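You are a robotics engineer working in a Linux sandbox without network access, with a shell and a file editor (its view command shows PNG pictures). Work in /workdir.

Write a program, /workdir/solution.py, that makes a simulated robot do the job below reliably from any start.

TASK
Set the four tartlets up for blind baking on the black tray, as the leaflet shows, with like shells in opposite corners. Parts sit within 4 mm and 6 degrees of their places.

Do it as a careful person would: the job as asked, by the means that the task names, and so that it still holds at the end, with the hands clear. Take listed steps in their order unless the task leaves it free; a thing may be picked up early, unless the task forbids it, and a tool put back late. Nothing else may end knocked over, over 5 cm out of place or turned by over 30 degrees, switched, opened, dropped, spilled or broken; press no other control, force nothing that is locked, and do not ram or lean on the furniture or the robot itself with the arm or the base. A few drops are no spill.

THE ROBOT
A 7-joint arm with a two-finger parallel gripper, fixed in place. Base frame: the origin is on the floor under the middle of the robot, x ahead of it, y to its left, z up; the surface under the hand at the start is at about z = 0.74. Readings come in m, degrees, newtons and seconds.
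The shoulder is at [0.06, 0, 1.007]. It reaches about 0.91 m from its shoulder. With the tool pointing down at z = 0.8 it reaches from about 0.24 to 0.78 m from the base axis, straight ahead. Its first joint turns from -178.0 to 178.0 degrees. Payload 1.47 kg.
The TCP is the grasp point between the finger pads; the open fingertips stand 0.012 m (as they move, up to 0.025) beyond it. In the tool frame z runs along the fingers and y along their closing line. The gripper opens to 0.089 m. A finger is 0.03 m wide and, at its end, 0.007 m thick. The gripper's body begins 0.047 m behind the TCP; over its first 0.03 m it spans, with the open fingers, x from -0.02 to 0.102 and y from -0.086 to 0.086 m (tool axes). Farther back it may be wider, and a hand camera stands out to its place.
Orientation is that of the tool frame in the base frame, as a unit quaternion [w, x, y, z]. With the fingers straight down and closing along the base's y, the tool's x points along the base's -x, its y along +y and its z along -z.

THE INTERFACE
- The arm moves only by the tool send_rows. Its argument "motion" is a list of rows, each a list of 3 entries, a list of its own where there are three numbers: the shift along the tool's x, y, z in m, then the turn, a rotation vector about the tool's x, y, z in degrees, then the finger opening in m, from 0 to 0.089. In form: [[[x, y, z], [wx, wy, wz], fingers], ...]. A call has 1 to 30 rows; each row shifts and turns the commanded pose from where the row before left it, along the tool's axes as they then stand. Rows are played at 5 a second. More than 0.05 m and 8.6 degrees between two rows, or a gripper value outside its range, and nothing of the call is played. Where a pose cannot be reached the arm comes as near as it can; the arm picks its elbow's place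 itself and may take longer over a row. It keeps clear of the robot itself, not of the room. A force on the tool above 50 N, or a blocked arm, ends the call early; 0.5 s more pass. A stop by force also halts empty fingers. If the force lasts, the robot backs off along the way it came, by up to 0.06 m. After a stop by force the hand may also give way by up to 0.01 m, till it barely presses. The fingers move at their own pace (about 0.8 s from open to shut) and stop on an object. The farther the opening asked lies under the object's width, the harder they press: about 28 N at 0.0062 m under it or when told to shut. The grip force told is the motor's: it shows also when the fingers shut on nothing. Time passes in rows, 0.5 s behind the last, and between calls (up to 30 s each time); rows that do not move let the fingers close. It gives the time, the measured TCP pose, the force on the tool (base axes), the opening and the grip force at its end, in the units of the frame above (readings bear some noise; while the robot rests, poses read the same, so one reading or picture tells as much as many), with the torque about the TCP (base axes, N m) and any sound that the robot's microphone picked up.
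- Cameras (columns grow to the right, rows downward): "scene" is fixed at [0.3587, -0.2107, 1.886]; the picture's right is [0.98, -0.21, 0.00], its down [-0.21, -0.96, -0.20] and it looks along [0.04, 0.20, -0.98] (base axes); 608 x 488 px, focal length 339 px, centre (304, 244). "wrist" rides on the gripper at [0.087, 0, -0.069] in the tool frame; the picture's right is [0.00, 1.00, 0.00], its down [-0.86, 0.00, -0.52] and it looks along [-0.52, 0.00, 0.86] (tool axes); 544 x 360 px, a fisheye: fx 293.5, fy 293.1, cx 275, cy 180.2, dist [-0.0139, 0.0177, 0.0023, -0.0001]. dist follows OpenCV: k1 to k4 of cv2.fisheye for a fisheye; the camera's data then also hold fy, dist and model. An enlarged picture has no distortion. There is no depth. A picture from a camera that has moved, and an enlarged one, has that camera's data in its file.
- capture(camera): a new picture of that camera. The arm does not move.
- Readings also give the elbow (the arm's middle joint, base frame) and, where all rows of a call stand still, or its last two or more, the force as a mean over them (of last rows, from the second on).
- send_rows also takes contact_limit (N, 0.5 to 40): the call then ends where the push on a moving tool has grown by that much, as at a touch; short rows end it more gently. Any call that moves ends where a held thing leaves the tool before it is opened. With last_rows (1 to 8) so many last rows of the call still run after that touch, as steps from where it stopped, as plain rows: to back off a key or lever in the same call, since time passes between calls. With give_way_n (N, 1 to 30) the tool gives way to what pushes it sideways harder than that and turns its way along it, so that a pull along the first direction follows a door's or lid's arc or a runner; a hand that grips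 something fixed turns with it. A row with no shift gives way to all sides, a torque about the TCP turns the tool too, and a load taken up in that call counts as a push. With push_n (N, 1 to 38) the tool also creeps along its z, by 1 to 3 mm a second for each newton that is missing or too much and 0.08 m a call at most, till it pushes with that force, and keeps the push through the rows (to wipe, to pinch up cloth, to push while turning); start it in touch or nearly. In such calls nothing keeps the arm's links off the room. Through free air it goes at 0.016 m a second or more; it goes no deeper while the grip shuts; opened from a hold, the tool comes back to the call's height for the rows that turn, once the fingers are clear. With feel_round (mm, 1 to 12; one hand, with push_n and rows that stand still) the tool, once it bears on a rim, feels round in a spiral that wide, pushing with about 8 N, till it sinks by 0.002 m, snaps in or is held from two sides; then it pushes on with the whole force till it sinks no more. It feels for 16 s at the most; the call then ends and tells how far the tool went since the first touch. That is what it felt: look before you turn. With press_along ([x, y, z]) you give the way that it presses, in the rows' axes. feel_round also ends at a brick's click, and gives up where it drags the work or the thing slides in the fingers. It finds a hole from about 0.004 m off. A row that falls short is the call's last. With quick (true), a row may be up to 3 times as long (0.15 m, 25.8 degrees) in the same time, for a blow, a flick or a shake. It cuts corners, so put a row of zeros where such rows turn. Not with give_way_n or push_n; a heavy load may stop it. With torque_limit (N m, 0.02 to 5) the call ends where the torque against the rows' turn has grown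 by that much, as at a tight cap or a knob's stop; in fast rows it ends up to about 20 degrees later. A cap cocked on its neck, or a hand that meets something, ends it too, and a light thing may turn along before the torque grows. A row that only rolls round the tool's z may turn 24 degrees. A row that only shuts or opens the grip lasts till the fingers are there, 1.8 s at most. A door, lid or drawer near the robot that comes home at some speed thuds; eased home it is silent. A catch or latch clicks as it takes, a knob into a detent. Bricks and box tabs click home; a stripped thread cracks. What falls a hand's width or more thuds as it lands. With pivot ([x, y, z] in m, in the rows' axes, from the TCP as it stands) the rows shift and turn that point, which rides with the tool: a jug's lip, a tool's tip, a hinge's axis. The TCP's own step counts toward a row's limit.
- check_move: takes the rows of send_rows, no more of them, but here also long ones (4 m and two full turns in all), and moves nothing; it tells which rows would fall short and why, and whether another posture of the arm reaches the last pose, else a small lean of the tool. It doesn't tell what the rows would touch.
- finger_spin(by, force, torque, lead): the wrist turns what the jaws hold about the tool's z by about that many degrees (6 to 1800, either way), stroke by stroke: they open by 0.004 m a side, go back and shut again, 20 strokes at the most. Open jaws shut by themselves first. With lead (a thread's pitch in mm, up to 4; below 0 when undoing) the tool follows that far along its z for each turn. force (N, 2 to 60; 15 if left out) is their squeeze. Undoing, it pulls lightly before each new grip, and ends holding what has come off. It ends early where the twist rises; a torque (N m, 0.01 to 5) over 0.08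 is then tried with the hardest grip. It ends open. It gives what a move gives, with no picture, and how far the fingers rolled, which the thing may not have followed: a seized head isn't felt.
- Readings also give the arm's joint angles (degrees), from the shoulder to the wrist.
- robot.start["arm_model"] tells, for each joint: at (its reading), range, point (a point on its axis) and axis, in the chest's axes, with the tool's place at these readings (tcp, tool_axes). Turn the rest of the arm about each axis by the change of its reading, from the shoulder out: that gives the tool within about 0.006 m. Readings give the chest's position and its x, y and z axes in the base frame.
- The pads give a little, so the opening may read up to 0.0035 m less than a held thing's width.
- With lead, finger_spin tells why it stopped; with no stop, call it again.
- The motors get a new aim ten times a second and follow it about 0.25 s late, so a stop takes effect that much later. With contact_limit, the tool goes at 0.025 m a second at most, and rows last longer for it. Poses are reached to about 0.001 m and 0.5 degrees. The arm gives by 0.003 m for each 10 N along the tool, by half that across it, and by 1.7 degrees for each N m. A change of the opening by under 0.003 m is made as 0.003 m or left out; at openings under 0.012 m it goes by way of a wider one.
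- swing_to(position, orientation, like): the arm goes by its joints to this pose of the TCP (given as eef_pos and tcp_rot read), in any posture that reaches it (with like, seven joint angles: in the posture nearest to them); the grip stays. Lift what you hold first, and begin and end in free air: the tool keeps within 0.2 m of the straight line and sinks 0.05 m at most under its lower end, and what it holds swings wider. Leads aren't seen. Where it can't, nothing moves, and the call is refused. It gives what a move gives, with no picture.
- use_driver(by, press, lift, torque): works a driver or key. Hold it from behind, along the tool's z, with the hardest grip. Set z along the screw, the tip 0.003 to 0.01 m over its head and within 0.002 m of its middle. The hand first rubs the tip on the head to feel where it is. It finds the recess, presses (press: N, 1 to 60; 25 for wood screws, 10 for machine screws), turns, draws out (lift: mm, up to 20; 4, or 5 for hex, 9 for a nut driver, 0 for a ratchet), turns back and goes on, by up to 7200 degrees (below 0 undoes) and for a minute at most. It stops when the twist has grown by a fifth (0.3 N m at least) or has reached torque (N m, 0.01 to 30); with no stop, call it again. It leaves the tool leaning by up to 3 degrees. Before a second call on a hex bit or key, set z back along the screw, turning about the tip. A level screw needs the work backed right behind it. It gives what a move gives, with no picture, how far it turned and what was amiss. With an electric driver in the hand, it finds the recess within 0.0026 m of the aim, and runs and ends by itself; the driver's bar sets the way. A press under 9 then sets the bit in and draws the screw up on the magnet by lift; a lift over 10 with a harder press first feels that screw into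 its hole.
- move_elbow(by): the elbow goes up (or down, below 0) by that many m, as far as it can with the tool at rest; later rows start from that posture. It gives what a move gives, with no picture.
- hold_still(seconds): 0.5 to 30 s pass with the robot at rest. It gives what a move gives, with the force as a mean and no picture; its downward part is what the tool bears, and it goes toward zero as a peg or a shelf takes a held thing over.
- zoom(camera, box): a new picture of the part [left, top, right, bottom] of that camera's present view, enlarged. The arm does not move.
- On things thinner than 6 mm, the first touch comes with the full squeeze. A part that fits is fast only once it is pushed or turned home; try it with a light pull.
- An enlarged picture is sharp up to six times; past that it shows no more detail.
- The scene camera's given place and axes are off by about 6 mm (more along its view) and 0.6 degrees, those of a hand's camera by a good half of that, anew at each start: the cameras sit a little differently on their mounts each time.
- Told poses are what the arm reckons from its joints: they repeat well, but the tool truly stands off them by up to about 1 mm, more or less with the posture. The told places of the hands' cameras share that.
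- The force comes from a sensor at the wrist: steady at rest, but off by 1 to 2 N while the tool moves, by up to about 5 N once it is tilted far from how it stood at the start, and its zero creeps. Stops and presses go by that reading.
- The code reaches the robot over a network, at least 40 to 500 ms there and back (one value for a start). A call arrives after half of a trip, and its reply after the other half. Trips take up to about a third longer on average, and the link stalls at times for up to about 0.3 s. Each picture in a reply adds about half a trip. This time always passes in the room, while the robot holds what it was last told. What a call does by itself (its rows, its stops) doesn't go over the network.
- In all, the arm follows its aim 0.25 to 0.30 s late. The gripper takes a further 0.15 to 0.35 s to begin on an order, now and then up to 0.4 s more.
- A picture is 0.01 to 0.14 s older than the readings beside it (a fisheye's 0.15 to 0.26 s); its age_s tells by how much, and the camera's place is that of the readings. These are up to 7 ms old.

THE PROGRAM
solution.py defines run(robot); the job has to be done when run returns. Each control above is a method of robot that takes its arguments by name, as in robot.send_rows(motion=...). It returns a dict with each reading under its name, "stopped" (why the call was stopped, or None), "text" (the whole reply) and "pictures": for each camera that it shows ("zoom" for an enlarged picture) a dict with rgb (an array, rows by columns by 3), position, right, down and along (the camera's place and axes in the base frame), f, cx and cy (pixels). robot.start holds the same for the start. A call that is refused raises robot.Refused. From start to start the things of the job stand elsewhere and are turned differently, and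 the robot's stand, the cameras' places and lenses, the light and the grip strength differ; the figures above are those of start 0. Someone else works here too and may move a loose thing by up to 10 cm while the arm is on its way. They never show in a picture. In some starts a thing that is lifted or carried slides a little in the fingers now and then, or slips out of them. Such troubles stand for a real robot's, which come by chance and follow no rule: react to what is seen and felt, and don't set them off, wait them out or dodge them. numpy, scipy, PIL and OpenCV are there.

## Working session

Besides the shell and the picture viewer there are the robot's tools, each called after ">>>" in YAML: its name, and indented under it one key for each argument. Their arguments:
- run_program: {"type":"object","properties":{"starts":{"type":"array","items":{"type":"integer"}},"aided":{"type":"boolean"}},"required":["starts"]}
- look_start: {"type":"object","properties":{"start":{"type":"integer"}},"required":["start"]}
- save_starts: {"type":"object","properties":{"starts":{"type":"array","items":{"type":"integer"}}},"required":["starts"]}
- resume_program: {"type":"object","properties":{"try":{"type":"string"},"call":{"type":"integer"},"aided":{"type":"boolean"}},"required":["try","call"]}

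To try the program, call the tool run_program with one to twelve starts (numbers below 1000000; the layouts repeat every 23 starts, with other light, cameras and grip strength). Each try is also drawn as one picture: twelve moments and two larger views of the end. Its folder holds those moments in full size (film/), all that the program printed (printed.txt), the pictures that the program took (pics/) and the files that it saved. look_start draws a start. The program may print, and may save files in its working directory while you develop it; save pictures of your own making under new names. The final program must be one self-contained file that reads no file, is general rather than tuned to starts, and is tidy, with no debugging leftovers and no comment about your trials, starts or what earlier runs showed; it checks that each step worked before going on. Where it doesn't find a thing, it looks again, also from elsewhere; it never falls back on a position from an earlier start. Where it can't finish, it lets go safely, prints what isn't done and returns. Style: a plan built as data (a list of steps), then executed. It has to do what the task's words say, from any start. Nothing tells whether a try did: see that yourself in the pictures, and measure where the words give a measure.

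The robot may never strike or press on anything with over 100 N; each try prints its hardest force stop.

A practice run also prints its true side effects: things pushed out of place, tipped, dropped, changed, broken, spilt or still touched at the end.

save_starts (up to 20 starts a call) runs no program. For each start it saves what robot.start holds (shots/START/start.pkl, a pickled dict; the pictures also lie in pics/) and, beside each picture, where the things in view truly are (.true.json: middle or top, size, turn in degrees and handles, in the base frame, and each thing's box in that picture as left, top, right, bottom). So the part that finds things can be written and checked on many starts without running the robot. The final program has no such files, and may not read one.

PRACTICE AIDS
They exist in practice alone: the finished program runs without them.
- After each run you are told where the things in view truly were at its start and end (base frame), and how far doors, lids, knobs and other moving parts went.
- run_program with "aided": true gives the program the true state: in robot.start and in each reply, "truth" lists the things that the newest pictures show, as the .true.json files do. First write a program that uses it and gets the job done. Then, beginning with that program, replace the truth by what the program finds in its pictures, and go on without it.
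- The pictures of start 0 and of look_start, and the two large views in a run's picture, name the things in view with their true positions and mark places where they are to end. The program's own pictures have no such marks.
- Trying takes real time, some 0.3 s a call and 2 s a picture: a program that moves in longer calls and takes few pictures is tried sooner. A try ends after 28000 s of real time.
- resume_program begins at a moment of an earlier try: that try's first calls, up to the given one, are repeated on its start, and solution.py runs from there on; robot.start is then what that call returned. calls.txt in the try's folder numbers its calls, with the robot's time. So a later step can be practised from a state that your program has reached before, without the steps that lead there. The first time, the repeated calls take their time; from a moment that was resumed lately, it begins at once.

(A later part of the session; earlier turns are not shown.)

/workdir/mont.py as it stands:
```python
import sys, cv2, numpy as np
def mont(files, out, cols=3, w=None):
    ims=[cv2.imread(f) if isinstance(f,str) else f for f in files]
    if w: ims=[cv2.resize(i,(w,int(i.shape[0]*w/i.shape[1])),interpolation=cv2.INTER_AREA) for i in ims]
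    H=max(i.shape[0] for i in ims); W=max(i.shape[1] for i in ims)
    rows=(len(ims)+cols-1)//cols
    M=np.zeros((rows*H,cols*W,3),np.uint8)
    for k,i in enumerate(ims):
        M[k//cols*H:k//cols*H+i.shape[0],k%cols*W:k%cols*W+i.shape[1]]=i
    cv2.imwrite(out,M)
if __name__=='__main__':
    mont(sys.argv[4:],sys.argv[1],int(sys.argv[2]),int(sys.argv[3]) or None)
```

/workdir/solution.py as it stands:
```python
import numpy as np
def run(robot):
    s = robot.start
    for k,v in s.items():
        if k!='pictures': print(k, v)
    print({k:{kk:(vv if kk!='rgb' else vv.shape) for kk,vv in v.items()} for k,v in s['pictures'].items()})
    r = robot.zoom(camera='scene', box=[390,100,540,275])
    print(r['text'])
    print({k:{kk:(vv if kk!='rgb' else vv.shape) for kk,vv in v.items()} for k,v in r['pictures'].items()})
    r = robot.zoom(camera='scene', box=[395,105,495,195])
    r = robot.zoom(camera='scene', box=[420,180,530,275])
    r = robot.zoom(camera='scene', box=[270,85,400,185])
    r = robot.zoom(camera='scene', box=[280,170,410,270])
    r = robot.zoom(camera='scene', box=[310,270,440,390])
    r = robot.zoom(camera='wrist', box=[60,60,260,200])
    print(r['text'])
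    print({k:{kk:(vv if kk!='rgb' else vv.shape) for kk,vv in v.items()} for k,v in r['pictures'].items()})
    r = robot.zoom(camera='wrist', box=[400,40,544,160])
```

View /workdir/tmp/a.png

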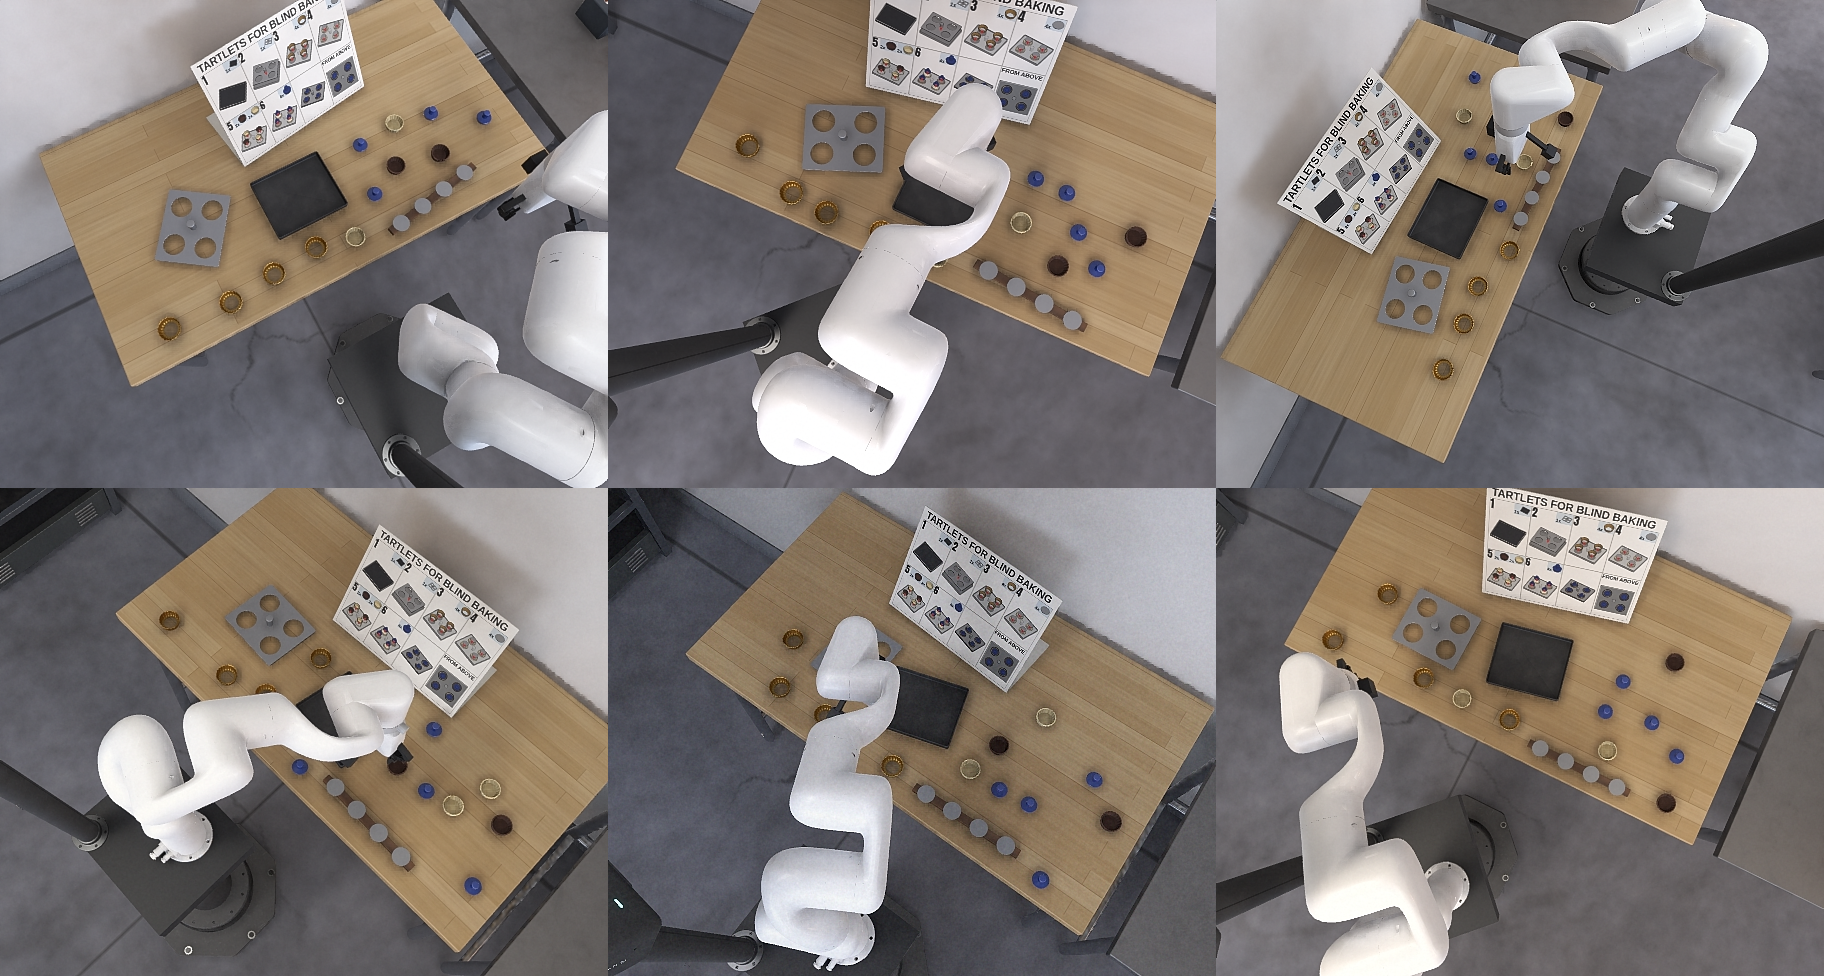

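View /workdir/tmp/b.png

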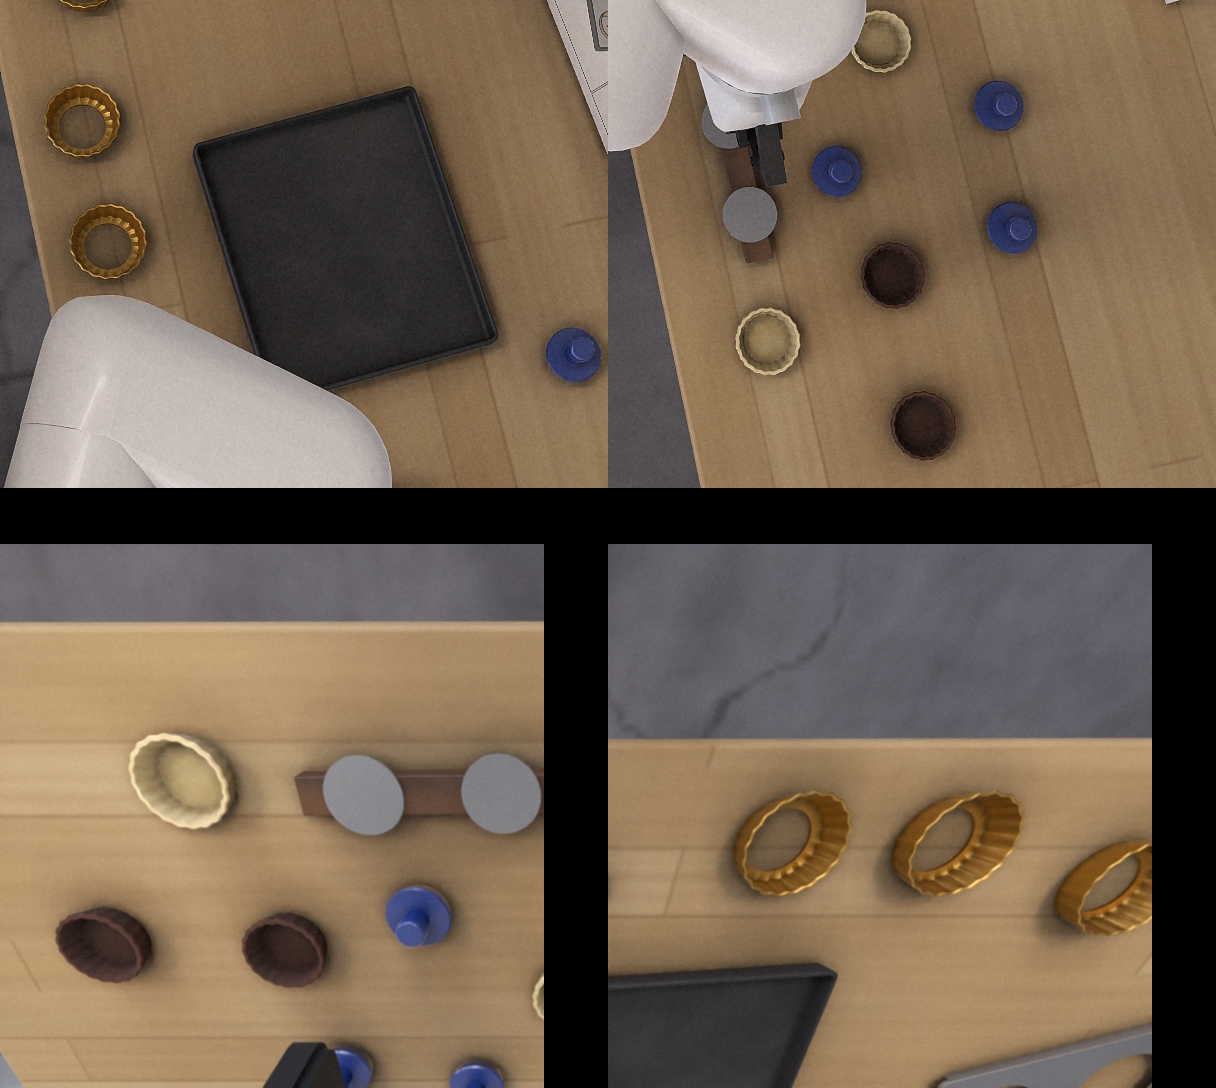

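View /workdir/tmp/c.png

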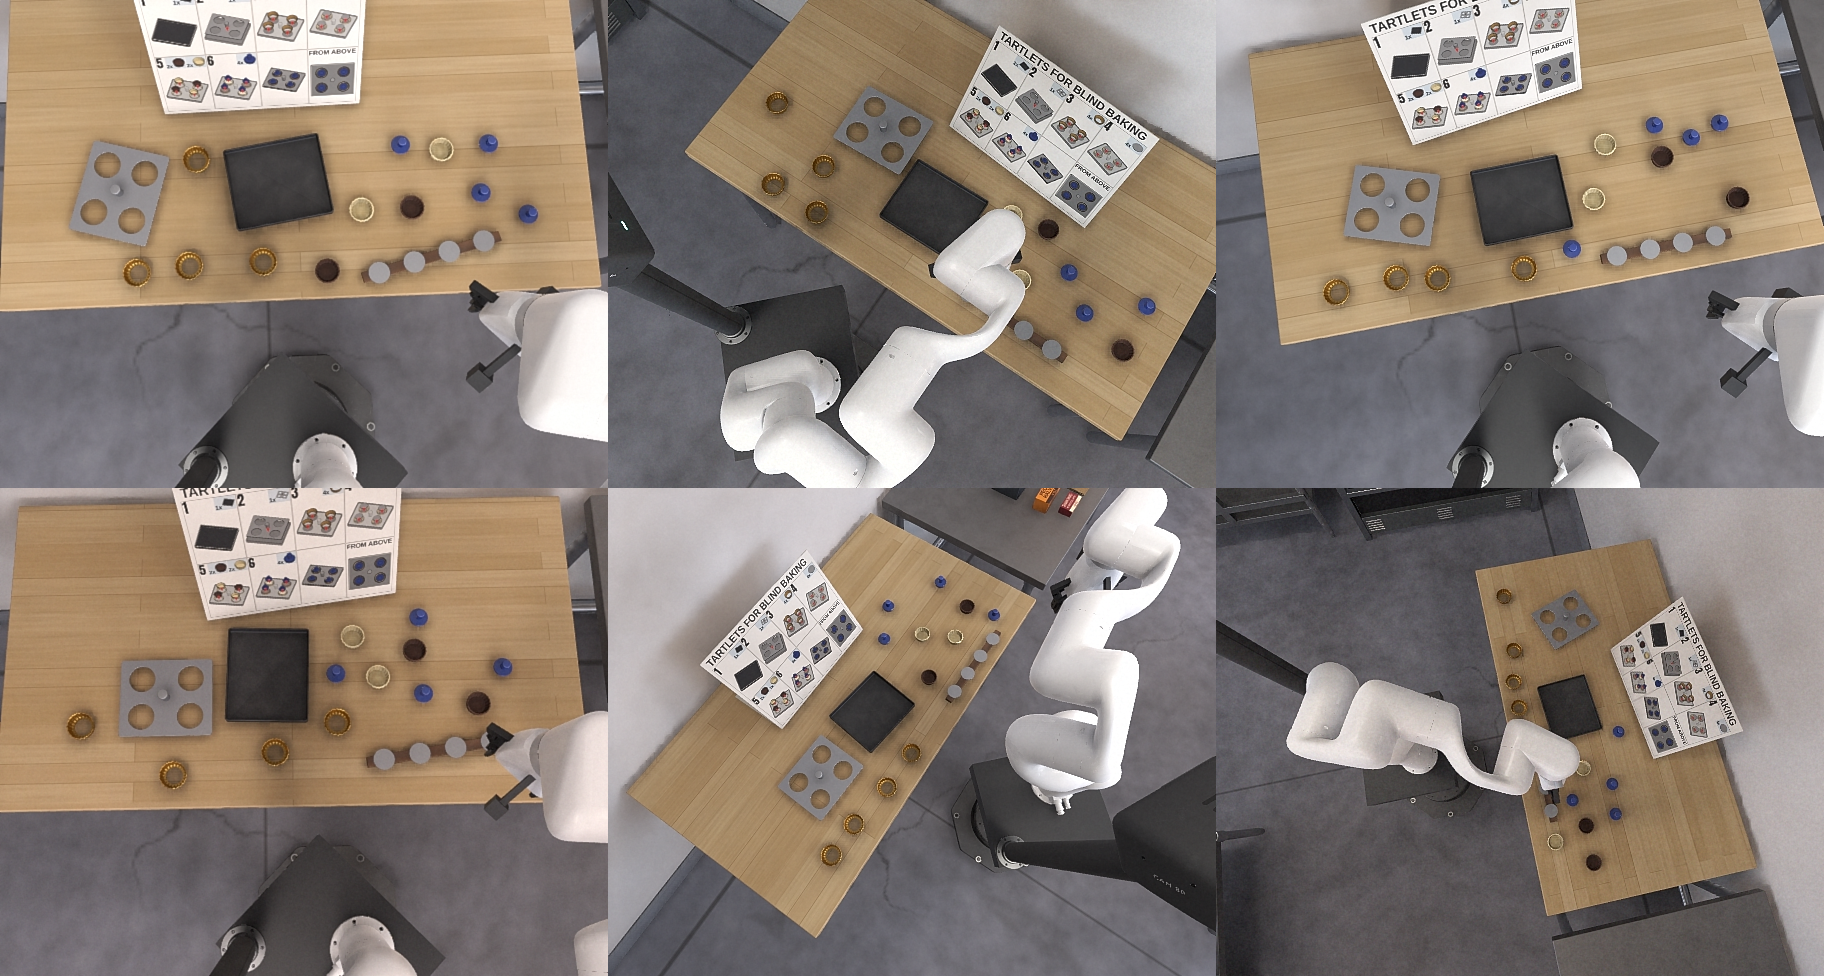

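```bash
cd /workdir; cat > tab.py <<'EOF'
import pickle, json, numpy as np
for s in range(12):
    d=pickle.load(open(f'shots/{s}/start.pkl','rb'))
    print('==',s,d['eef_pos'],d['tcp_rot'],d['joint angles'],d['chest position'], d['opening'])
    p=d['pictures']['scene'];print('  scene',p['position'],p['f'],p['rgb'].shape, 'wrist', d['pictures']['wrist']['f'], d['pictures']['wrist']['rgb'].shape, d['pictures']['wrist'].get('model'))
    t=json.load(open(f'shots/{s}/pics/000_scene.true.json'))['things']
    by={}
    for o in t: by.setdefault(o['name'],[]).append(o)
    for n,l in by.items():
        print('  ',n[:12],l[0]['size'],l[0]['foot_top_z'],' '.join(f"({o['centre'][0]:.2f},{o['centre'][1]:.2f}"+(f",{o['yaw']:.0f}" if n in('baking tray','tin frame') or (n=='loose bottom' and o is l[0]) else '')+')' for o in l))
EOF
python3 tab.py
```

```text
== 0 [0.449, -0.1556, 1.0042] [0.0, 0.0, 1.0, 0.0] [-47.7, -12.0, 23.8, 122.4, 5.2, 68.7, 153.9] [-0.0, 0.0002, 1.0068] 0.0888
  scene [ 0.3587 -0.2107  1.886 ] 339.1 (488, 608, 3) wrist 293.5 (360, 544, 3) fisheye
   baking tray [0.206, 0.176, 0.018] [0.74, 0.758] (0.60,0.06,-86)
   tin frame [0.197, 0.167, 0.04] [0.74, 0.78] (0.66,0.39,-160)
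   fluted tin [0.058, 0.058, 0.018] [0.74, 0.758] (0.43,0.19) (0.45,0.31) (0.46,0.53) (0.43,0.09)
   loose bottom [0.044, 0.044, 0.002] [0.754, 0.756] (0.46,-0.04,-89) (0.46,-0.12) (0.46,-0.20) (0.46,-0.27)
   plain tartle [0.052, 0.052, 0.018] [0.74, 0.758] (0.59,-0.16) (0.45,-0.37)
   cocoa tartle [0.052, 0.052, 0.018] [0.74, 0.758] (0.56,-0.34) (0.56,-0.46)
   pie weight [0.041, 0.041, 0.034] [0.74, 0.774] (0.75,-0.06) (0.54,-0.25)
== 1 [0.2462, -0.2697, 1.0075] [0.0, 0.0, 1.0, 0.0] [-54.3, -29.4, -0.9, 137.6, -0.4, 71.7, 125.1] [-0.0001, 0.0, 1.0071] 0.0889
  scene [0.1575 0.2778 1.85  ] 443.0 (488, 608, 3) wrist 293.5 (360, 544, 3) fisheye
   baking tray [0.206, 0.176, 0.018] [0.74, 0.758] (0.57,0.08,-90)
   tin frame [0.197, 0.167, 0.04] [0.74, 0.78] (0.62,0.37,146)
   fluted tin [0.058, 0.058, 0.018] [0.74, 0.758] (0.39,0.36) (0.41,0.24) (0.41,0.53) (0.42,0.11)
   loose bottom [0.044, 0.044, 0.002] [0.754, 0.756] (0.37,-0.12,-79) (0.39,-0.19) (0.40,-0.27) (0.42,-0.34)
   plain tartle [0.052, 0.052, 0.018] [0.74, 0.758] (0.40,0.01) (0.63,-0.25)
   cocoa tartle [0.052, 0.052, 0.018] [0.74, 0.758] (0.52,-0.19) (0.50,-0.31)
   pie weight [0.041, 0.041, 0.034] [0.74, 0.774] (0.48,-0.10) (0.62,-0.14)
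== 2 [0.4237, 0.3251, 1.0131] [0.0, 0.0, 1.0, 0.0] [39.5, 2.0, 2.4, 106.9, -0.1, 71.0, -138.1] [0.0003, -0.0, 1.0072] 0.0889
  scene [0.2471 0.1227 1.9034] 481.1 (488, 608, 3) wrist 293.5 (360, 544, 3) fisheye
   baking tray [0.206, 0.176, 0.018] [0.74, 0.758] (0.43,0.33,133)
   tin frame [0.197, 0.167, 0.04] [0.74, 0.78] (0.25,0.55,-23)
   fluted tin [0.058, 0.058, 0.018] [0.74, 0.758] (0.08,0.46) (0.14,0.39) (0.02,0.61) (0.25,0.29)
   loose bottom [0.044, 0.044, 0.002] [0.754, 0.756] (0.45,0.12,-52) (0.50,0.06) (0.55,-0.00) (0.59,-0.06)
   plain tartle [0.052, 0.052, 0.018] [0.74, 0.758] (0.35,0.19) (0.57,0.20)
   cocoa tartle [0.052, 0.052, 0.018] [0.74, 0.758] (0.81,0.06) (0.61,0.07)
   pie weight [0.041, 0.041, 0.034] [0.74, 0.774] (0.65,0.28) (0.70,0.22)
== 3 [0.4556, 0.0792, 0.9872] [0.0, 0.0, 1.0, 0.0] [92.4, -41.9, -64.7, 124.9, -37.9, 78.9, -136.7] [0.0, 0.0002, 1.0069] 0.0888
  scene [0.2659 0.4895 1.87  ] 384.4 (488, 608, 3) wrist 293.5 (360, 544, 3) fisheye
   baking tray [0.206, 0.176, 0.018] [0.74, 0.758] (0.60,0.24,89)
   tin frame [0.197, 0.167, 0.04] [0.74, 0.78] (0.60,0.49,-79)
   fluted tin [0.058, 0.058, 0.018] [0.74, 0.758] (0.43,0.51) (0.39,0.26) (0.43,0.65) (0.43,0.40)
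   loose bottom [0.044, 0.044, 0.002] [0.754, 0.756] (0.40,0.16,-94) (0.39,0.09) (0.39,0.01) (0.38,-0.07)
   plain tartle [0.052, 0.052, 0.018] [0.74, 0.758] (0.46,-0.02) (0.70,-0.09)
   cocoa tartle [0.052, 0.052, 0.018] [0.74, 0.758] (0.58,-0.08) (0.40,-0.21)
   pie weight [0.041, 0.041, 0.034] [0.74, 0.774] (0.47,0.15) (0.63,0.02)
== 4 [0.4789, -0.1988, 0.9873] [0.001, 0.0, 1.0, 0.0] [-24.6, -1.9, -0.8, 115.7, 0.0, 66.1, 154.6] [-0.0001, -0.0002, 1.007] 0.0887
  scene [ 0.0644 -0.4062  2.2022] 612.5 (488, 608, 3) wrist 293.5 (360, 544, 3) fisheye
   baking tray [0.206, 0.176, 0.018] [0.74, 0.758] (0.55,-0.06,80)
   tin frame [0.197, 0.167, 0.04] [0.74, 0.78] (0.60,0.28,85)
   fluted tin [0.058, 0.058, 0.018] [0.74, 0.758] (0.63,0.11) (0.41,0.25) (0.41,0.48) (0.45,0.13)
   loose bottom [0.044, 0.044, 0.002] [0.754, 0.756] (0.40,-0.17,-93) (0.40,-0.24) (0.39,-0.32) (0.39,-0.40)
   plain tartle [0.052, 0.052, 0.018] [0.74, 0.758] (0.67,-0.44) (0.57,-0.40)
   cocoa tartle [0.052, 0.052, 0.018] [0.74, 0.758] (0.55,-0.24) (0.62,-0.52)
   pie weight [0.041, 0.041, 0.034] [0.74, 0.774] (0.38,-0.07) (0.69,-0.24)
== 5 [0.4771, 0.2397, 0.9983] [0.0, -0.001, 1.0, 0.0] [24.2, 1.1, 5.7, 110.5, -0.1, 68.4, -150.1] [0.0, 0.0, 1.007] 0.0889
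  scene [ 0.1009 -0.1607  2.1705] 593.6 (488, 608, 3) wrist 293.5 (360, 544, 3) fisheye
   baking tray [0.206, 0.176, 0.018] [0.74, 0.758] (0.62,0.19,-74)
   tin frame [0.197, 0.167, 0.04] [0.74, 0.78] (0.64,0.42,178)
   fluted tin [0.058, 0.058, 0.018] [0.74, 0.758] (0.44,0.16) (0.58,0.59) (0.45,0.53) (0.45,0.38)
   loose bottom [0.044, 0.044, 0.002] [0.754, 0.756] (0.43,0.05,-88) (0.44,-0.03) (0.44,-0.11) (0.44,-0.18)
   plain tartle [0.052, 0.052, 0.018] [0.74, 0.758] (0.55,-0.01) (0.78,-0.09)
   cocoa tartle [0.052, 0.052, 0.018] [0.74, 0.758] (0.65,-0.03) (0.64,-0.36)
   pie weight [0.041, 0.041, 0.034] [0.74, 0.774] (0.56,-0.17) (0.55,-0.10)
== 6 [0.0706, 0.4564, 1.0161] [0.0, 0.0, 1.0, 0.0] [86.9, -4.1, 1.7, 113.4, 0.1, 70.7, -91.4] [-0.0, -0.0001, 1.0068] 0.0888
  scene [0.3332 0.1883 1.9787] 454.5 (488, 608, 3) wrist 293.5 (360, 544, 3) fisheye
   baking tray [0.206, 0.176, 0.018] [0.74, 0.758] (0.47,0.50,-34)
   tin frame [0.197, 0.167, 0.04] [0.74, 0.78] (0.25,0.67,-47)
   fluted tin [0.058, 0.058, 0.018] [0.74, 0.758] (-0.03,0.73) (0.18,0.55) (0.15,0.81) (0.36,0.36)
   loose bottom [0.044, 0.044, 0.002] [0.754, 0.756] (0.41,0.26,-46) (0.47,0.21) (0.52,0.15) (0.57,0.10)
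   plain tartle [0.052, 0.052, 0.018] [0.74, 0.758] (0.26,0.46) (0.58,0.20)
   cocoa tartle [0.052, 0.052, 0.018] [0.74, 0.758] (0.84,0.36) (0.68,0.02)
   pie weight [0.041, 0.041, 0.034] [0.74, 0.774] (0.69,0.36) (0.61,0.30)
== 7 [0.4332, 0.0022, 1.0721] [0.0, 0.0, 1.0, 0.0] [78.4, -45.2, -52.6, 117.6, -34.4, 93.2, -146.5] [0.0002, -0.0002, 1.007] 0.0887
  scene [0.2363 0.2183 1.9205] 570.8 (488, 608, 3) wrist 293.5 (360, 544, 3) fisheye
   baking tray [0.206, 0.176, 0.018] [0.74, 0.758] (0.42,0.46,-36)
   tin frame [0.197, 0.167, 0.04] [0.74, 0.78] (0.18,0.69,30)
   fluted tin [0.058, 0.058, 0.018] [0.74, 0.758] (0.16,0.47) (0.27,0.37) (0.08,0.54) (0.34,0.62)
   loose bottom [0.044, 0.044, 0.002] [0.754, 0.756] (0.42,0.18,-30) (0.48,0.14) (0.55,0.10) (0.62,0.06)
   plain tartle [0.052, 0.052, 0.018] [0.74, 0.758] (0.70,0.25) (0.49,0.29)
   cocoa tartle [0.052, 0.052, 0.018] [0.74, 0.758] (0.35,0.26) (0.57,0.22)
   pie weight [0.041, 0.041, 0.034] [0.74, 0.774] (0.66,0.33) (0.69,0.13)
== 8 [0.4548, 0.1296, 1.0229] [0.0, 0.0, 1.0, 0.0] [95.0, -32.7, -62.1, 118.9, -29.0, 79.2, -136.9] [0.0001, -0.0, 1.007] 0.0888
  scene [ 0.2621 -0.1194  2.2512] 645.9 (488, 608, 3) wrist 293.5 (360, 544, 3) fisheye
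   baking tray [0.206, 0.176, 0.018] [0.74, 0.758] (0.41,0.35,-44)
   tin frame [0.197, 0.167, 0.04] [0.74, 0.78] (0.33,0.59,-42)
   fluted tin [0.058, 0.058, 0.018] [0.74, 0.758] (0.17,0.52) (0.13,0.40) (0.04,0.49) (0.08,0.71)
   loose bottom [0.044, 0.044, 0.002] [0.754, 0.756] (0.45,0.14,-46) (0.50,0.08) (0.56,0.03) (0.61,-0.03)
   plain tartle [0.052, 0.052, 0.018] [0.74, 0.758] (0.59,0.30) (0.58,0.14)
   cocoa tartle [0.052, 0.052, 0.018] [0.74, 0.758] (0.77,-0.06) (0.67,0.25)
   pie weight [0.041, 0.041, 0.034] [0.74, 0.774] (0.52,0.20) (0.71,0.04)
== 9 [0.3905, -0.0321, 1.0716] [0.0, 0.001, 1.0, 0.0] [69.9, -53.1, -46.3, 123.5, -35.6, 97.4, -147.4] [0.0, 0.0, 1.0069] 0.0888
  scene [0.193  0.2636 1.8798] 511.4 (488, 608, 3) wrist 293.5 (360, 544, 3) fisheye
   baking tray [0.206, 0.176, 0.018] [0.74, 0.758] (0.43,0.41,-44)
   tin frame [0.197, 0.167, 0.04] [0.74, 0.78] (0.26,0.65,118)
   fluted tin [0.058, 0.058, 0.018] [0.74, 0.758] (0.13,0.54) (0.18,0.46) (0.03,0.63) (0.31,0.32)
   loose bottom [0.044, 0.044, 0.002] [0.754, 0.756] (0.45,0.16,-44) (0.50,0.11) (0.56,0.06) (0.61,0.01)
   plain tartle [0.052, 0.052, 0.018] [0.74, 0.758] (0.65,0.33) (0.53,0.28)
   cocoa tartle [0.052, 0.052, 0.018] [0.74, 0.758] (0.71,0.01) (0.70,0.20)
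   pie weight [0.041, 0.041, 0.034] [0.74, 0.774] (0.85,0.13) (0.40,0.26)
== 10 [0.4585, 0.0614, 0.9907] [0.0, 0.001, 1.0, 0.0] [90.9, -43.4, -64.6, 124.4, -39.0, 80.4, -138.1] [-0.0, -0.0001, 1.0071] 0.0888
  scene [0.1508 0.2423 1.8613] 544.4 (488, 608, 3) wrist 293.5 (360, 544, 3) fisheye
   baking tray [0.206, 0.176, 0.018] [0.74, 0.758] (0.33,0.53,-137)
   tin frame [0.197, 0.167, 0.04] [0.74, 0.78] (0.14,0.65,-45)
   fluted tin [0.058, 0.058, 0.018] [0.74, 0.758] (-0.02,0.73) (0.22,0.40) (0.04,0.52) (0.36,0.35)
   loose bottom [0.044, 0.044, 0.002] [0.754, 0.756] (0.37,0.22,-37) (0.43,0.18) (0.49,0.13) (0.55,0.09)
   plain tartle [0.052, 0.052, 0.018] [0.74, 0.758] (0.52,0.45) (0.49,0.35)
   cocoa tartle [0.052, 0.052, 0.018] [0.74, 0.758] (0.59,0.34) (0.59,0.16)
   pie weight [0.041, 0.041, 0.034] [0.74, 0.774] (0.43,0.42) (0.65,0.38)
== 11 [0.4312, -0.0508, 1.0838] [0.001, 0.001, 1.0, 0.001] [-85.7, -43.9, 52.1, 115.5, 33.4, 94.3, 139.9] [0.0001, 0.0, 1.007] 0.0888
  scene [-0.0286  0.4421  1.8407] 371.6 (488, 608, 3) wrist 293.5 (360, 544, 3) fisheye
   baking tray [0.206, 0.176, 0.018] [0.74, 0.758] (0.39,0.48,-53)
   tin frame [0.197, 0.167, 0.04] [0.74, 0.78] (0.22,0.66,-48)
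   fluted tin [0.058, 0.058, 0.018] [0.74, 0.758] (0.06,0.59) (0.14,0.48) (-0.01,0.66) (0.23,0.39)
   loose bottom [0.044, 0.044, 0.002] [0.754, 0.756] (0.40,0.21,-47) (0.45,0.16) (0.50,0.10) (0.55,0.05)
   plain tartle [0.052, 0.052, 0.018] [0.74, 0.758] (0.62,0.27) (0.58,0.17)
   cocoa tartle [0.052, 0.052, 0.018] [0.74, 0.758] (0.46,0.28) (0.69,0.10)
   pie weight [0.041, 0.041, 0.034] [0.74, 0.774] (0.63,0.40) (0.64,0.02)
```

```bash
cd /workdir; cat > tab2.py <<'EOF'
import pickle, json, numpy as np
for s in range(12):
    d=pickle.load(open(f'shots/{s}/start.pkl','rb'))
    m=d['arm_model']
    sh=np.array(m['point'][0][:2])
    t=json.load(open(f'shots/{s}/pics/000_scene.true.json'))['things']
    t2=json.load(open(f'shots/{s}/pics/000_wrist.true.json'))['things']
    r=sorted([(round(float(np.linalg.norm(np.array(o['centre'][:2])-sh)),3),o['name'][:7]) for o in t])
    print(s,m['point'][0],m['point'][1],d['chest axes'][0],len(t),len(t2),r[:2],r[-5:])
    w=d['pictures']['wrist']
    print('    ',np.round(w['position']-np.array(d['eef_pos']),4), w['along'], w['cx'],w['cy'],w['dist'])
print(d.keys())
EOF
python3 tab2.py
```

```text
0 [0.06, 0.0, 0.0] [0.06, 0.0, 0.0] [1.0, 0.0, 0.0] 16 16 [(0.379, 'fluted '), (0.398, 'loose b')] [(0.604, 'cocoa t'), (0.661, 'fluted '), (0.673, 'cocoa t'), (0.689, 'pie wei'), (0.72, 'tin fra')]
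     [-0.0871 -0.0004  0.0689] [ 0.5192 -0.0016 -0.8547] 275.0 180.2 [-0.0139  0.0177  0.0023 -0.0001]
1 [0.06, 0.0, 0.0] [0.06, 0.0, 0.0] [1.0, 0.0, 0.0] 16 16 [(0.333, 'loose b'), (0.337, 'plain t')] [(0.537, 'cocoa t'), (0.577, 'pie wei'), (0.626, 'plain t'), (0.628, 'fluted '), (0.67, 'tin fra')]
     [-0.0872 -0.0004  0.0687] [ 5.174e-01 -7.000e-04 -8.558e-01] 275.0 180.2 [-0.0139  0.0177  0.0023 -0.0001]
2 [0.06, 0.0, 0.0] [0.06, 0.0, 0.0] [1.0, -0.0002, 0.0] 16 16 [(0.349, 'fluted '), (0.349, 'plain t')] [(0.58, 'tin fra'), (0.614, 'fluted '), (0.651, 'pie wei'), (0.681, 'pie wei'), (0.758, 'cocoa t')]
     [-0.0875  0.0002  0.0688] [ 5.173e-01  8.000e-04 -8.558e-01] 275.0 180.2 [-0.0139  0.0177  0.0023 -0.0001]
3 [0.06, 0.0, 0.0] [0.06, 0.0, 0.0] [1.0, 0.0, 0.0] 16 16 [(0.328, 'loose b'), (0.329, 'loose b')] [(0.594, 'baking '), (0.629, 'fluted '), (0.649, 'plain t'), (0.728, 'tin fra'), (0.744, 'fluted ')]
     [-0.087  -0.0002  0.0689] [ 5.163e-01 -5.000e-04 -8.564e-01] 275.0 180.2 [-0.0139  0.0177  0.0023 -0.0001]
4 [0.06, 0.0, 0.0] [0.06, 0.0, 0.0] [1.0, 0.0, 0.0] 16 16 [(0.323, 'pie wei'), (0.38, 'loose b')] [(0.613, 'tin fra'), (0.651, 'plain t'), (0.674, 'pie wei'), (0.75, 'plain t'), (0.76, 'cocoa t')]
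     [-0.0868  0.0006  0.0688] [ 0.5175 -0.0012 -0.8557] 275.0 180.2 [-0.0139  0.0177  0.0023 -0.0001]
5 [0.06, 0.0, 0.0] [0.06, 0.0, 0.0] [1.0, 0.0, 0.0] 16 16 [(0.378, 'loose b'), (0.378, 'loose b')] [(0.655, 'fluted '), (0.682, 'cocoa t'), (0.72, 'tin fra'), (0.728, 'plain t'), (0.79, 'fluted ')]
     [-0.0858 -0.0002  0.0687] [ 0.5178  0.0012 -0.8555] 275.0 180.2 [-0.0139  0.0177  0.0023 -0.0001]
6 [0.06, 0.0, 0.0] [0.06, 0.0, 0.0] [1.0, -0.0002, 0.0] 16 16 [(0.44, 'loose b'), (0.457, 'loose b')] [(0.699, 'tin fra'), (0.726, 'pie wei'), (0.738, 'fluted '), (0.814, 'fluted '), (0.863, 'cocoa t')]
     [-0.0862 -0.0004  0.0688] [ 5.172e-01  6.000e-04 -8.558e-01] 275.0 180.2 [-0.0139  0.0177  0.0023 -0.0001]
7 [0.06, 0.0, 0.0] [0.06, 0.0, 0.0] [1.0, -0.0002, 0.0] 16 16 [(0.388, 'cocoa t'), (0.4, 'loose b')] [(0.646, 'pie wei'), (0.679, 'pie wei'), (0.68, 'fluted '), (0.693, 'plain t'), (0.701, 'tin fra')]
     [-0.0872 -0.0002  0.0689] [ 0.5162 -0.0009 -0.8564] 275.0 180.2 [-0.0139  0.0177  0.0023 -0.0001]
8 [0.06, 0.0, 0.0] [0.06, 0.0, 0.0] [1.0, -0.0002, 0.0] 16 16 [(0.408, 'fluted '), (0.415, 'loose b')] [(0.646, 'tin fra'), (0.647, 'pie wei'), (0.661, 'cocoa t'), (0.708, 'fluted '), (0.71, 'cocoa t')]
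     [-0.0871  0.0008  0.0686] [ 0.5178 -0.0009 -0.8555] 275.0 180.2 [-0.0139  0.0177  0.0023 -0.0001]
9 [0.06, 0.0, 0.0] [0.06, 0.0, 0.0] [1.0, -0.0002, 0.0] 16 16 [(0.402, 'fluted '), (0.42, 'loose b')] [(0.655, 'cocoa t'), (0.671, 'cocoa t'), (0.675, 'plain t'), (0.678, 'tin fra'), (0.8, 'pie wei')]
     [-0.0874  0.0001  0.0688] [ 5.164e-01  6.000e-04 -8.563e-01] 275.0 180.2 [-0.0139  0.0177  0.0023 -0.0001]
10 [0.06, 0.0, 0.0] [0.06, 0.0, 0.0] [1.0, -0.0002, 0.0] 16 16 [(0.38, 'loose b'), (0.409, 'loose b')] [(0.626, 'cocoa t'), (0.644, 'plain t'), (0.655, 'tin fra'), (0.704, 'pie wei'), (0.737, 'fluted ')]
     [-0.087  -0.0001  0.0686] [ 0.5155 -0.0016 -0.8569] 275.0 180.2 [-0.0139  0.0177  0.0023 -0.0001]
11 [0.06, 0.0, 0.0] [0.06, 0.0, 0.0] [1.0, -0.0002, 0.0] 16 16 [(0.399, 'loose b'), (0.42, 'loose b')] [(0.619, 'plain t'), (0.639, 'cocoa t'), (0.665, 'fluted '), (0.681, 'tin fra'), (0.692, 'pie wei')]
     [-0.0875  0.0007  0.0689] [ 0.5183  0.0019 -0.8552] 275.0 180.2 [-0.0139  0.0177  0.0023 -0.0001]
dict_keys(['stopped', 'text', 'time_s', 'eef_pos', 'tcp_rot', 'ft_force', 'wrist_torque', 'opening', 'gripper_force', 'joint angles', 'elbow', 'chest position', 'chest axes', 'pictures', 'arm_model'])
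```

```bash
cd /workdir; cat > lib0.py <<'EOF'
import numpy as np, pickle, time
from scipy.spatial.transform import Rotation as Rot
def q2R(q): return Rot.from_quat([q[1],q[2],q[3],q[0]]).as_matrix()
def R2q(R):
    q=Rot.from_matrix(R).as_quat(); return [float(q[3]),float(q[0]),float(q[1]),float(q[2])]
def toolR(yaw,lean=0.0):
    """tool x at heading yaw, z down, leaning towards heading"""
    a=np.radians(yaw); x=np.array([np.cos(a),np.sin(a),0]); z=np.array([0,0,-1.]); y=np.cross(z,x)
    return np.c_[x,y,z]@Rot.from_rotvec([0,np.radians(lean),0]).as_matrix()
class Arm:
    def __init__(s,robot):
        s.r=robot; s.last=robot.start; s.sync(); s.g=0.089; s.log=[]
    def sync(s):
        s.p=np.array(s.last['eef_pos'],float); s.R=q2R(s.last['tcp_rot'])
    def rows(s,p,R,g,step=0.045,ang=8.):
        rv=Rot.from_matrix(s.R.T@R).as_rotvec(); d=np.array(p)-s.p
        n=max(1,int(np.ceil(np.linalg.norm(d)/step)),int(np.ceil(np.degrees(np.linalg.norm(rv))/ang)))
        out=[];Rc=s.R
        for i in range(n):
            out.append([(Rc.T@d/n).tolist(),np.degrees(rv/n).tolist(),float(g)]); Rc=Rc@Rot.from_rotvec(rv/n).as_matrix()
        return out
    def go(s,p=None,R=None,g=None,step=0.045,ang=8.,**kw):
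        p=s.p if p is None else np.array(p,float); R=s.R if R is None else R; s.g=s.g if g is None else g
        rows=s.rows(p,R,s.g,step,ang)
        for i in range(0,len(rows),30):
            t=time.time(); s.last=s.r.send_rows(motion=rows[i:i+30],**kw); dt=time.time()-t
            if s.last['stopped']: break
        print('go',np.round(p,4),'->',s.last['eef_pos'],'aerr %.2f'%np.degrees(Rot.from_matrix(R.T@q2R(s.last['tcp_rot'])).magnitude()),'F',s.last['ft_force'],'o',s.last['opening'],s.last['gripper_force'],'q',s.last['joint angles'],s.last['stopped'],'t',s.last['time_s'],'%.1f'%dt, list(s.last.get('pictures',{})))
        s.p=p;s.R=R
        if s.last['stopped']: print(s.last['text']); s.sync()
        return s.last
    def swing(s,p,R,like):
        s.last=s.r.swing_to(position=list(map(float,p)),orientation=R2q(R),like=like); print(s.last['text']); s.p=np.array(p,float); s.R=R
    def save(s,name,r):
        s.log.append((name,{k:v for k,v in r.items()},{k:v for k,v in s.last.items() if k!='pictures'}))
    def dump(s): pickle.dump(s.log,open('log.pkl','wb'))
EOF
cat lib0.py > solution.py; cat >> solution.py <<'EOF'
def run(robot):
    a=Arm(robot)
    a.swing([0.5,0.0,1.0],toolR(0),[0,0,0,100,0,90,0])
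    r=robot.capture(camera='wrist'); a.save('w',r); print(r['text']); print(r.keys())
    a.go([0.55,0.0,1.05],toolR(0,40)); print(a.last['text'])
    a.go([0.70,0.04,1.08],toolR(0,72))
    r=robot.capture(camera='wrist'); a.save('w',r)
    for b in ([60,0,480,300],[100,90,280,250],[270,90,450,250],[100,0,280,130],[270,0,450,130]):
        r=robot.zoom(camera='wrist',box=b); a.save('z',r)
    r=robot.capture(camera='scene'); a.save('s',r)
    a.dump()
EOF
```

```text
(no output)
```

>>> run_program:
  starts: [0]
  aided: true

```text
start 0: the program ran to its end; ended at 10 s after 11 calls; force stops 0; side effects: none; picture: runs/003_start0/film.png
truly, at the start (base frame, m): baking tray middle [0.599, 0.057, 0.749], turned -86.0 degrees; tin frame middle [0.664, 0.392, 0.76], turned -160.0 degrees; fluted tin middle [0.427, 0.19, 0.749], turned -101.0 degrees; fluted tin middle [0.452, 0.306, 0.749], turned -19.0 degrees; fluted tin middle [0.46, 0.526, 0.749], turned -111.0 degrees; fluted tin middle [0.427, 0.093, 0.749], turned -97.0 degrees; loose bottom middle [0.456, -0.043, 0.755], turned -89.0 degrees; loose bottom middle [0.457, -0.119, 0.755], turned -89.0 degrees; loose bottom middle [0.457, -0.195, 0.755], turned -89.0 degrees; loose bottom middle [0.458, -0.271, 0.755], turned -89.0 degrees; plain tartlet shell middle [0.594, -0.157, 0.749], turned -87.0 degrees; cocoa tartlet shell middle [0.559, -0.34, 0.749], turned -88.0 degrees; cocoa tartlet shell middle [0.555, -0.456, 0.749], turned -133.0 degrees; plain tartlet shell middle [0.45, -0.369, 0.749], turned 80.0 degrees; pie weight middle [0.746, -0.06, 0.757], turned -103.0 degrees; pie weight middle [0.535, -0.252, 0.757], turned -86.0 degrees
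truly, at the end (base frame, m): baking tray middle [0.599, 0.057, 0.749], turned -86.0 degrees; tin frame middle [0.664, 0.392, 0.76], turned -160.0 degrees; fluted tin middle [0.452, 0.306, 0.749], turned -19.0 degrees; fluted tin middle [0.46, 0.526, 0.749], turned -111.0 degrees; fluted tin middle [0.427, 0.093, 0.749], turned -97.0 degrees; loose bottom middle [0.456, -0.043, 0.755], turned -89.0 degrees; loose bottom middle [0.457, -0.119, 0.755], turned -89.0 degrees; loose bottom middle [0.457, -0.195, 0.755], turned -89.0 degrees; loose bottom middle [0.458, -0.271, 0.755], turned -89.0 degrees; plain tartlet shell middle [0.594, -0.157, 0.749], turned -87.0 degrees; cocoa tartlet shell middle [0.559, -0.34, 0.749], turned -88.0 degrees; cocoa tartlet shell middle [0.555, -0.456, 0.749], turned -133.0 degrees; plain tartlet shell middle [0.45, -0.369, 0.749], turned 80.0 degrees; pie weight middle [0.746, -0.06, 0.757], turned -103.0 degrees; pie weight middle [0.535, -0.252, 0.757], turned -86.0 degrees; pie weight middle [0.678, -0.228, 0.757], turned 34.0 degrees
time_s: 3.8
eef_pos: [0.5003, 0.0004, 1.0001]
tcp_rot: [0.001, 1.0, -0.002, 0.0]
ft_force: [-0.2, 0.0, 0.0]
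wrist_torque: [0.0, -0.05, 0.01]
opening: 0.0888
gripper_force: 0.1
joint angles: [-5.3, -6.8, 5.2, 118.8, 0.5, 67.9, -0.2]
elbow: [0.0779, 0.0029, 1.3038]
chest position: [-0.0, 0.0002, 1.0068]
chest axes: [[1.0, 0.0, 0.0], [0.0, 1.0, 0.0], [0.0, 0.0, 1.0]]
taken
dict_keys(['stopped', 'text', 'taken', 'truth', 'pictures'])
go [0.55 0.   1.05] -> [0.5502, 0.0004, 1.0514] aerr 0.18 F [0.4, 0.3, -0.1] o 0.0888 0.1 q [-0.1, -22.0, 0.2, 142.5, -0.1, 19.4, 0.3] None t 5.8 0.4 []
time_s: 5.8
eef_pos: [0.5502, 0.0004, 1.0514]
tcp_rot: [0.0, 0.939, -0.001, 0.343]
ft_force: [0.4, 0.3, -0.1]
wrist_torque: [-0.03, 0.01, -0.02]
opening: 0.0888
gripper_force: 0.1
joint angles: [-0.1, -22.0, 0.2, 142.5, -0.1, 19.4, 0.3]
elbow: [-0.001, -0.0, 1.298]
joints allow a turn about the tool's z of: [220.0, -220.0]
chest position: [-0.0001, 0.0002, 1.0068]
chest axes: [[1.0, 0.0, 0.0001], [0.0, 1.0, 0.0], [-0.0001, 0.0, 1.0]]
go [0.7  0.04 1.08] -> [0.7005, 0.0394, 1.0802] aerr 0.35 F [-0.2, -0.3, -0.3] o 0.0888 0.0 q [-42.2, 17.7, 60.3, 124.9, 37.3, -35.7, -41.8] None t 8.1 0.7 []
```

```bash
cd /workdir; ls runs/003_start0 runs/003_start0/pics | tr '\n' ' '; python3 mont.py tmp/a.png 3 0 $(ls runs/003_start0/pics/*.png | tail -n +4)
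```

```text
runs/003_start0: calls.txt film film.png log.pkl pics printed.txt solution.py  runs/003_start0/pics: 000_scene.json 000_scene.png 000_wrist.json 000_wrist.png 002_wrist.json 002_wrist.png 006_wrist.json 006_wrist.png 007_zoom.json 007_zoom.png 008_zoom.json 008_zoom.png 009_zoom.json 009_zoom.png 010_zoom.json 010_zoom.png 011_zoom.json 011_zoom.png 012_scene.json 012_scene.png 
```

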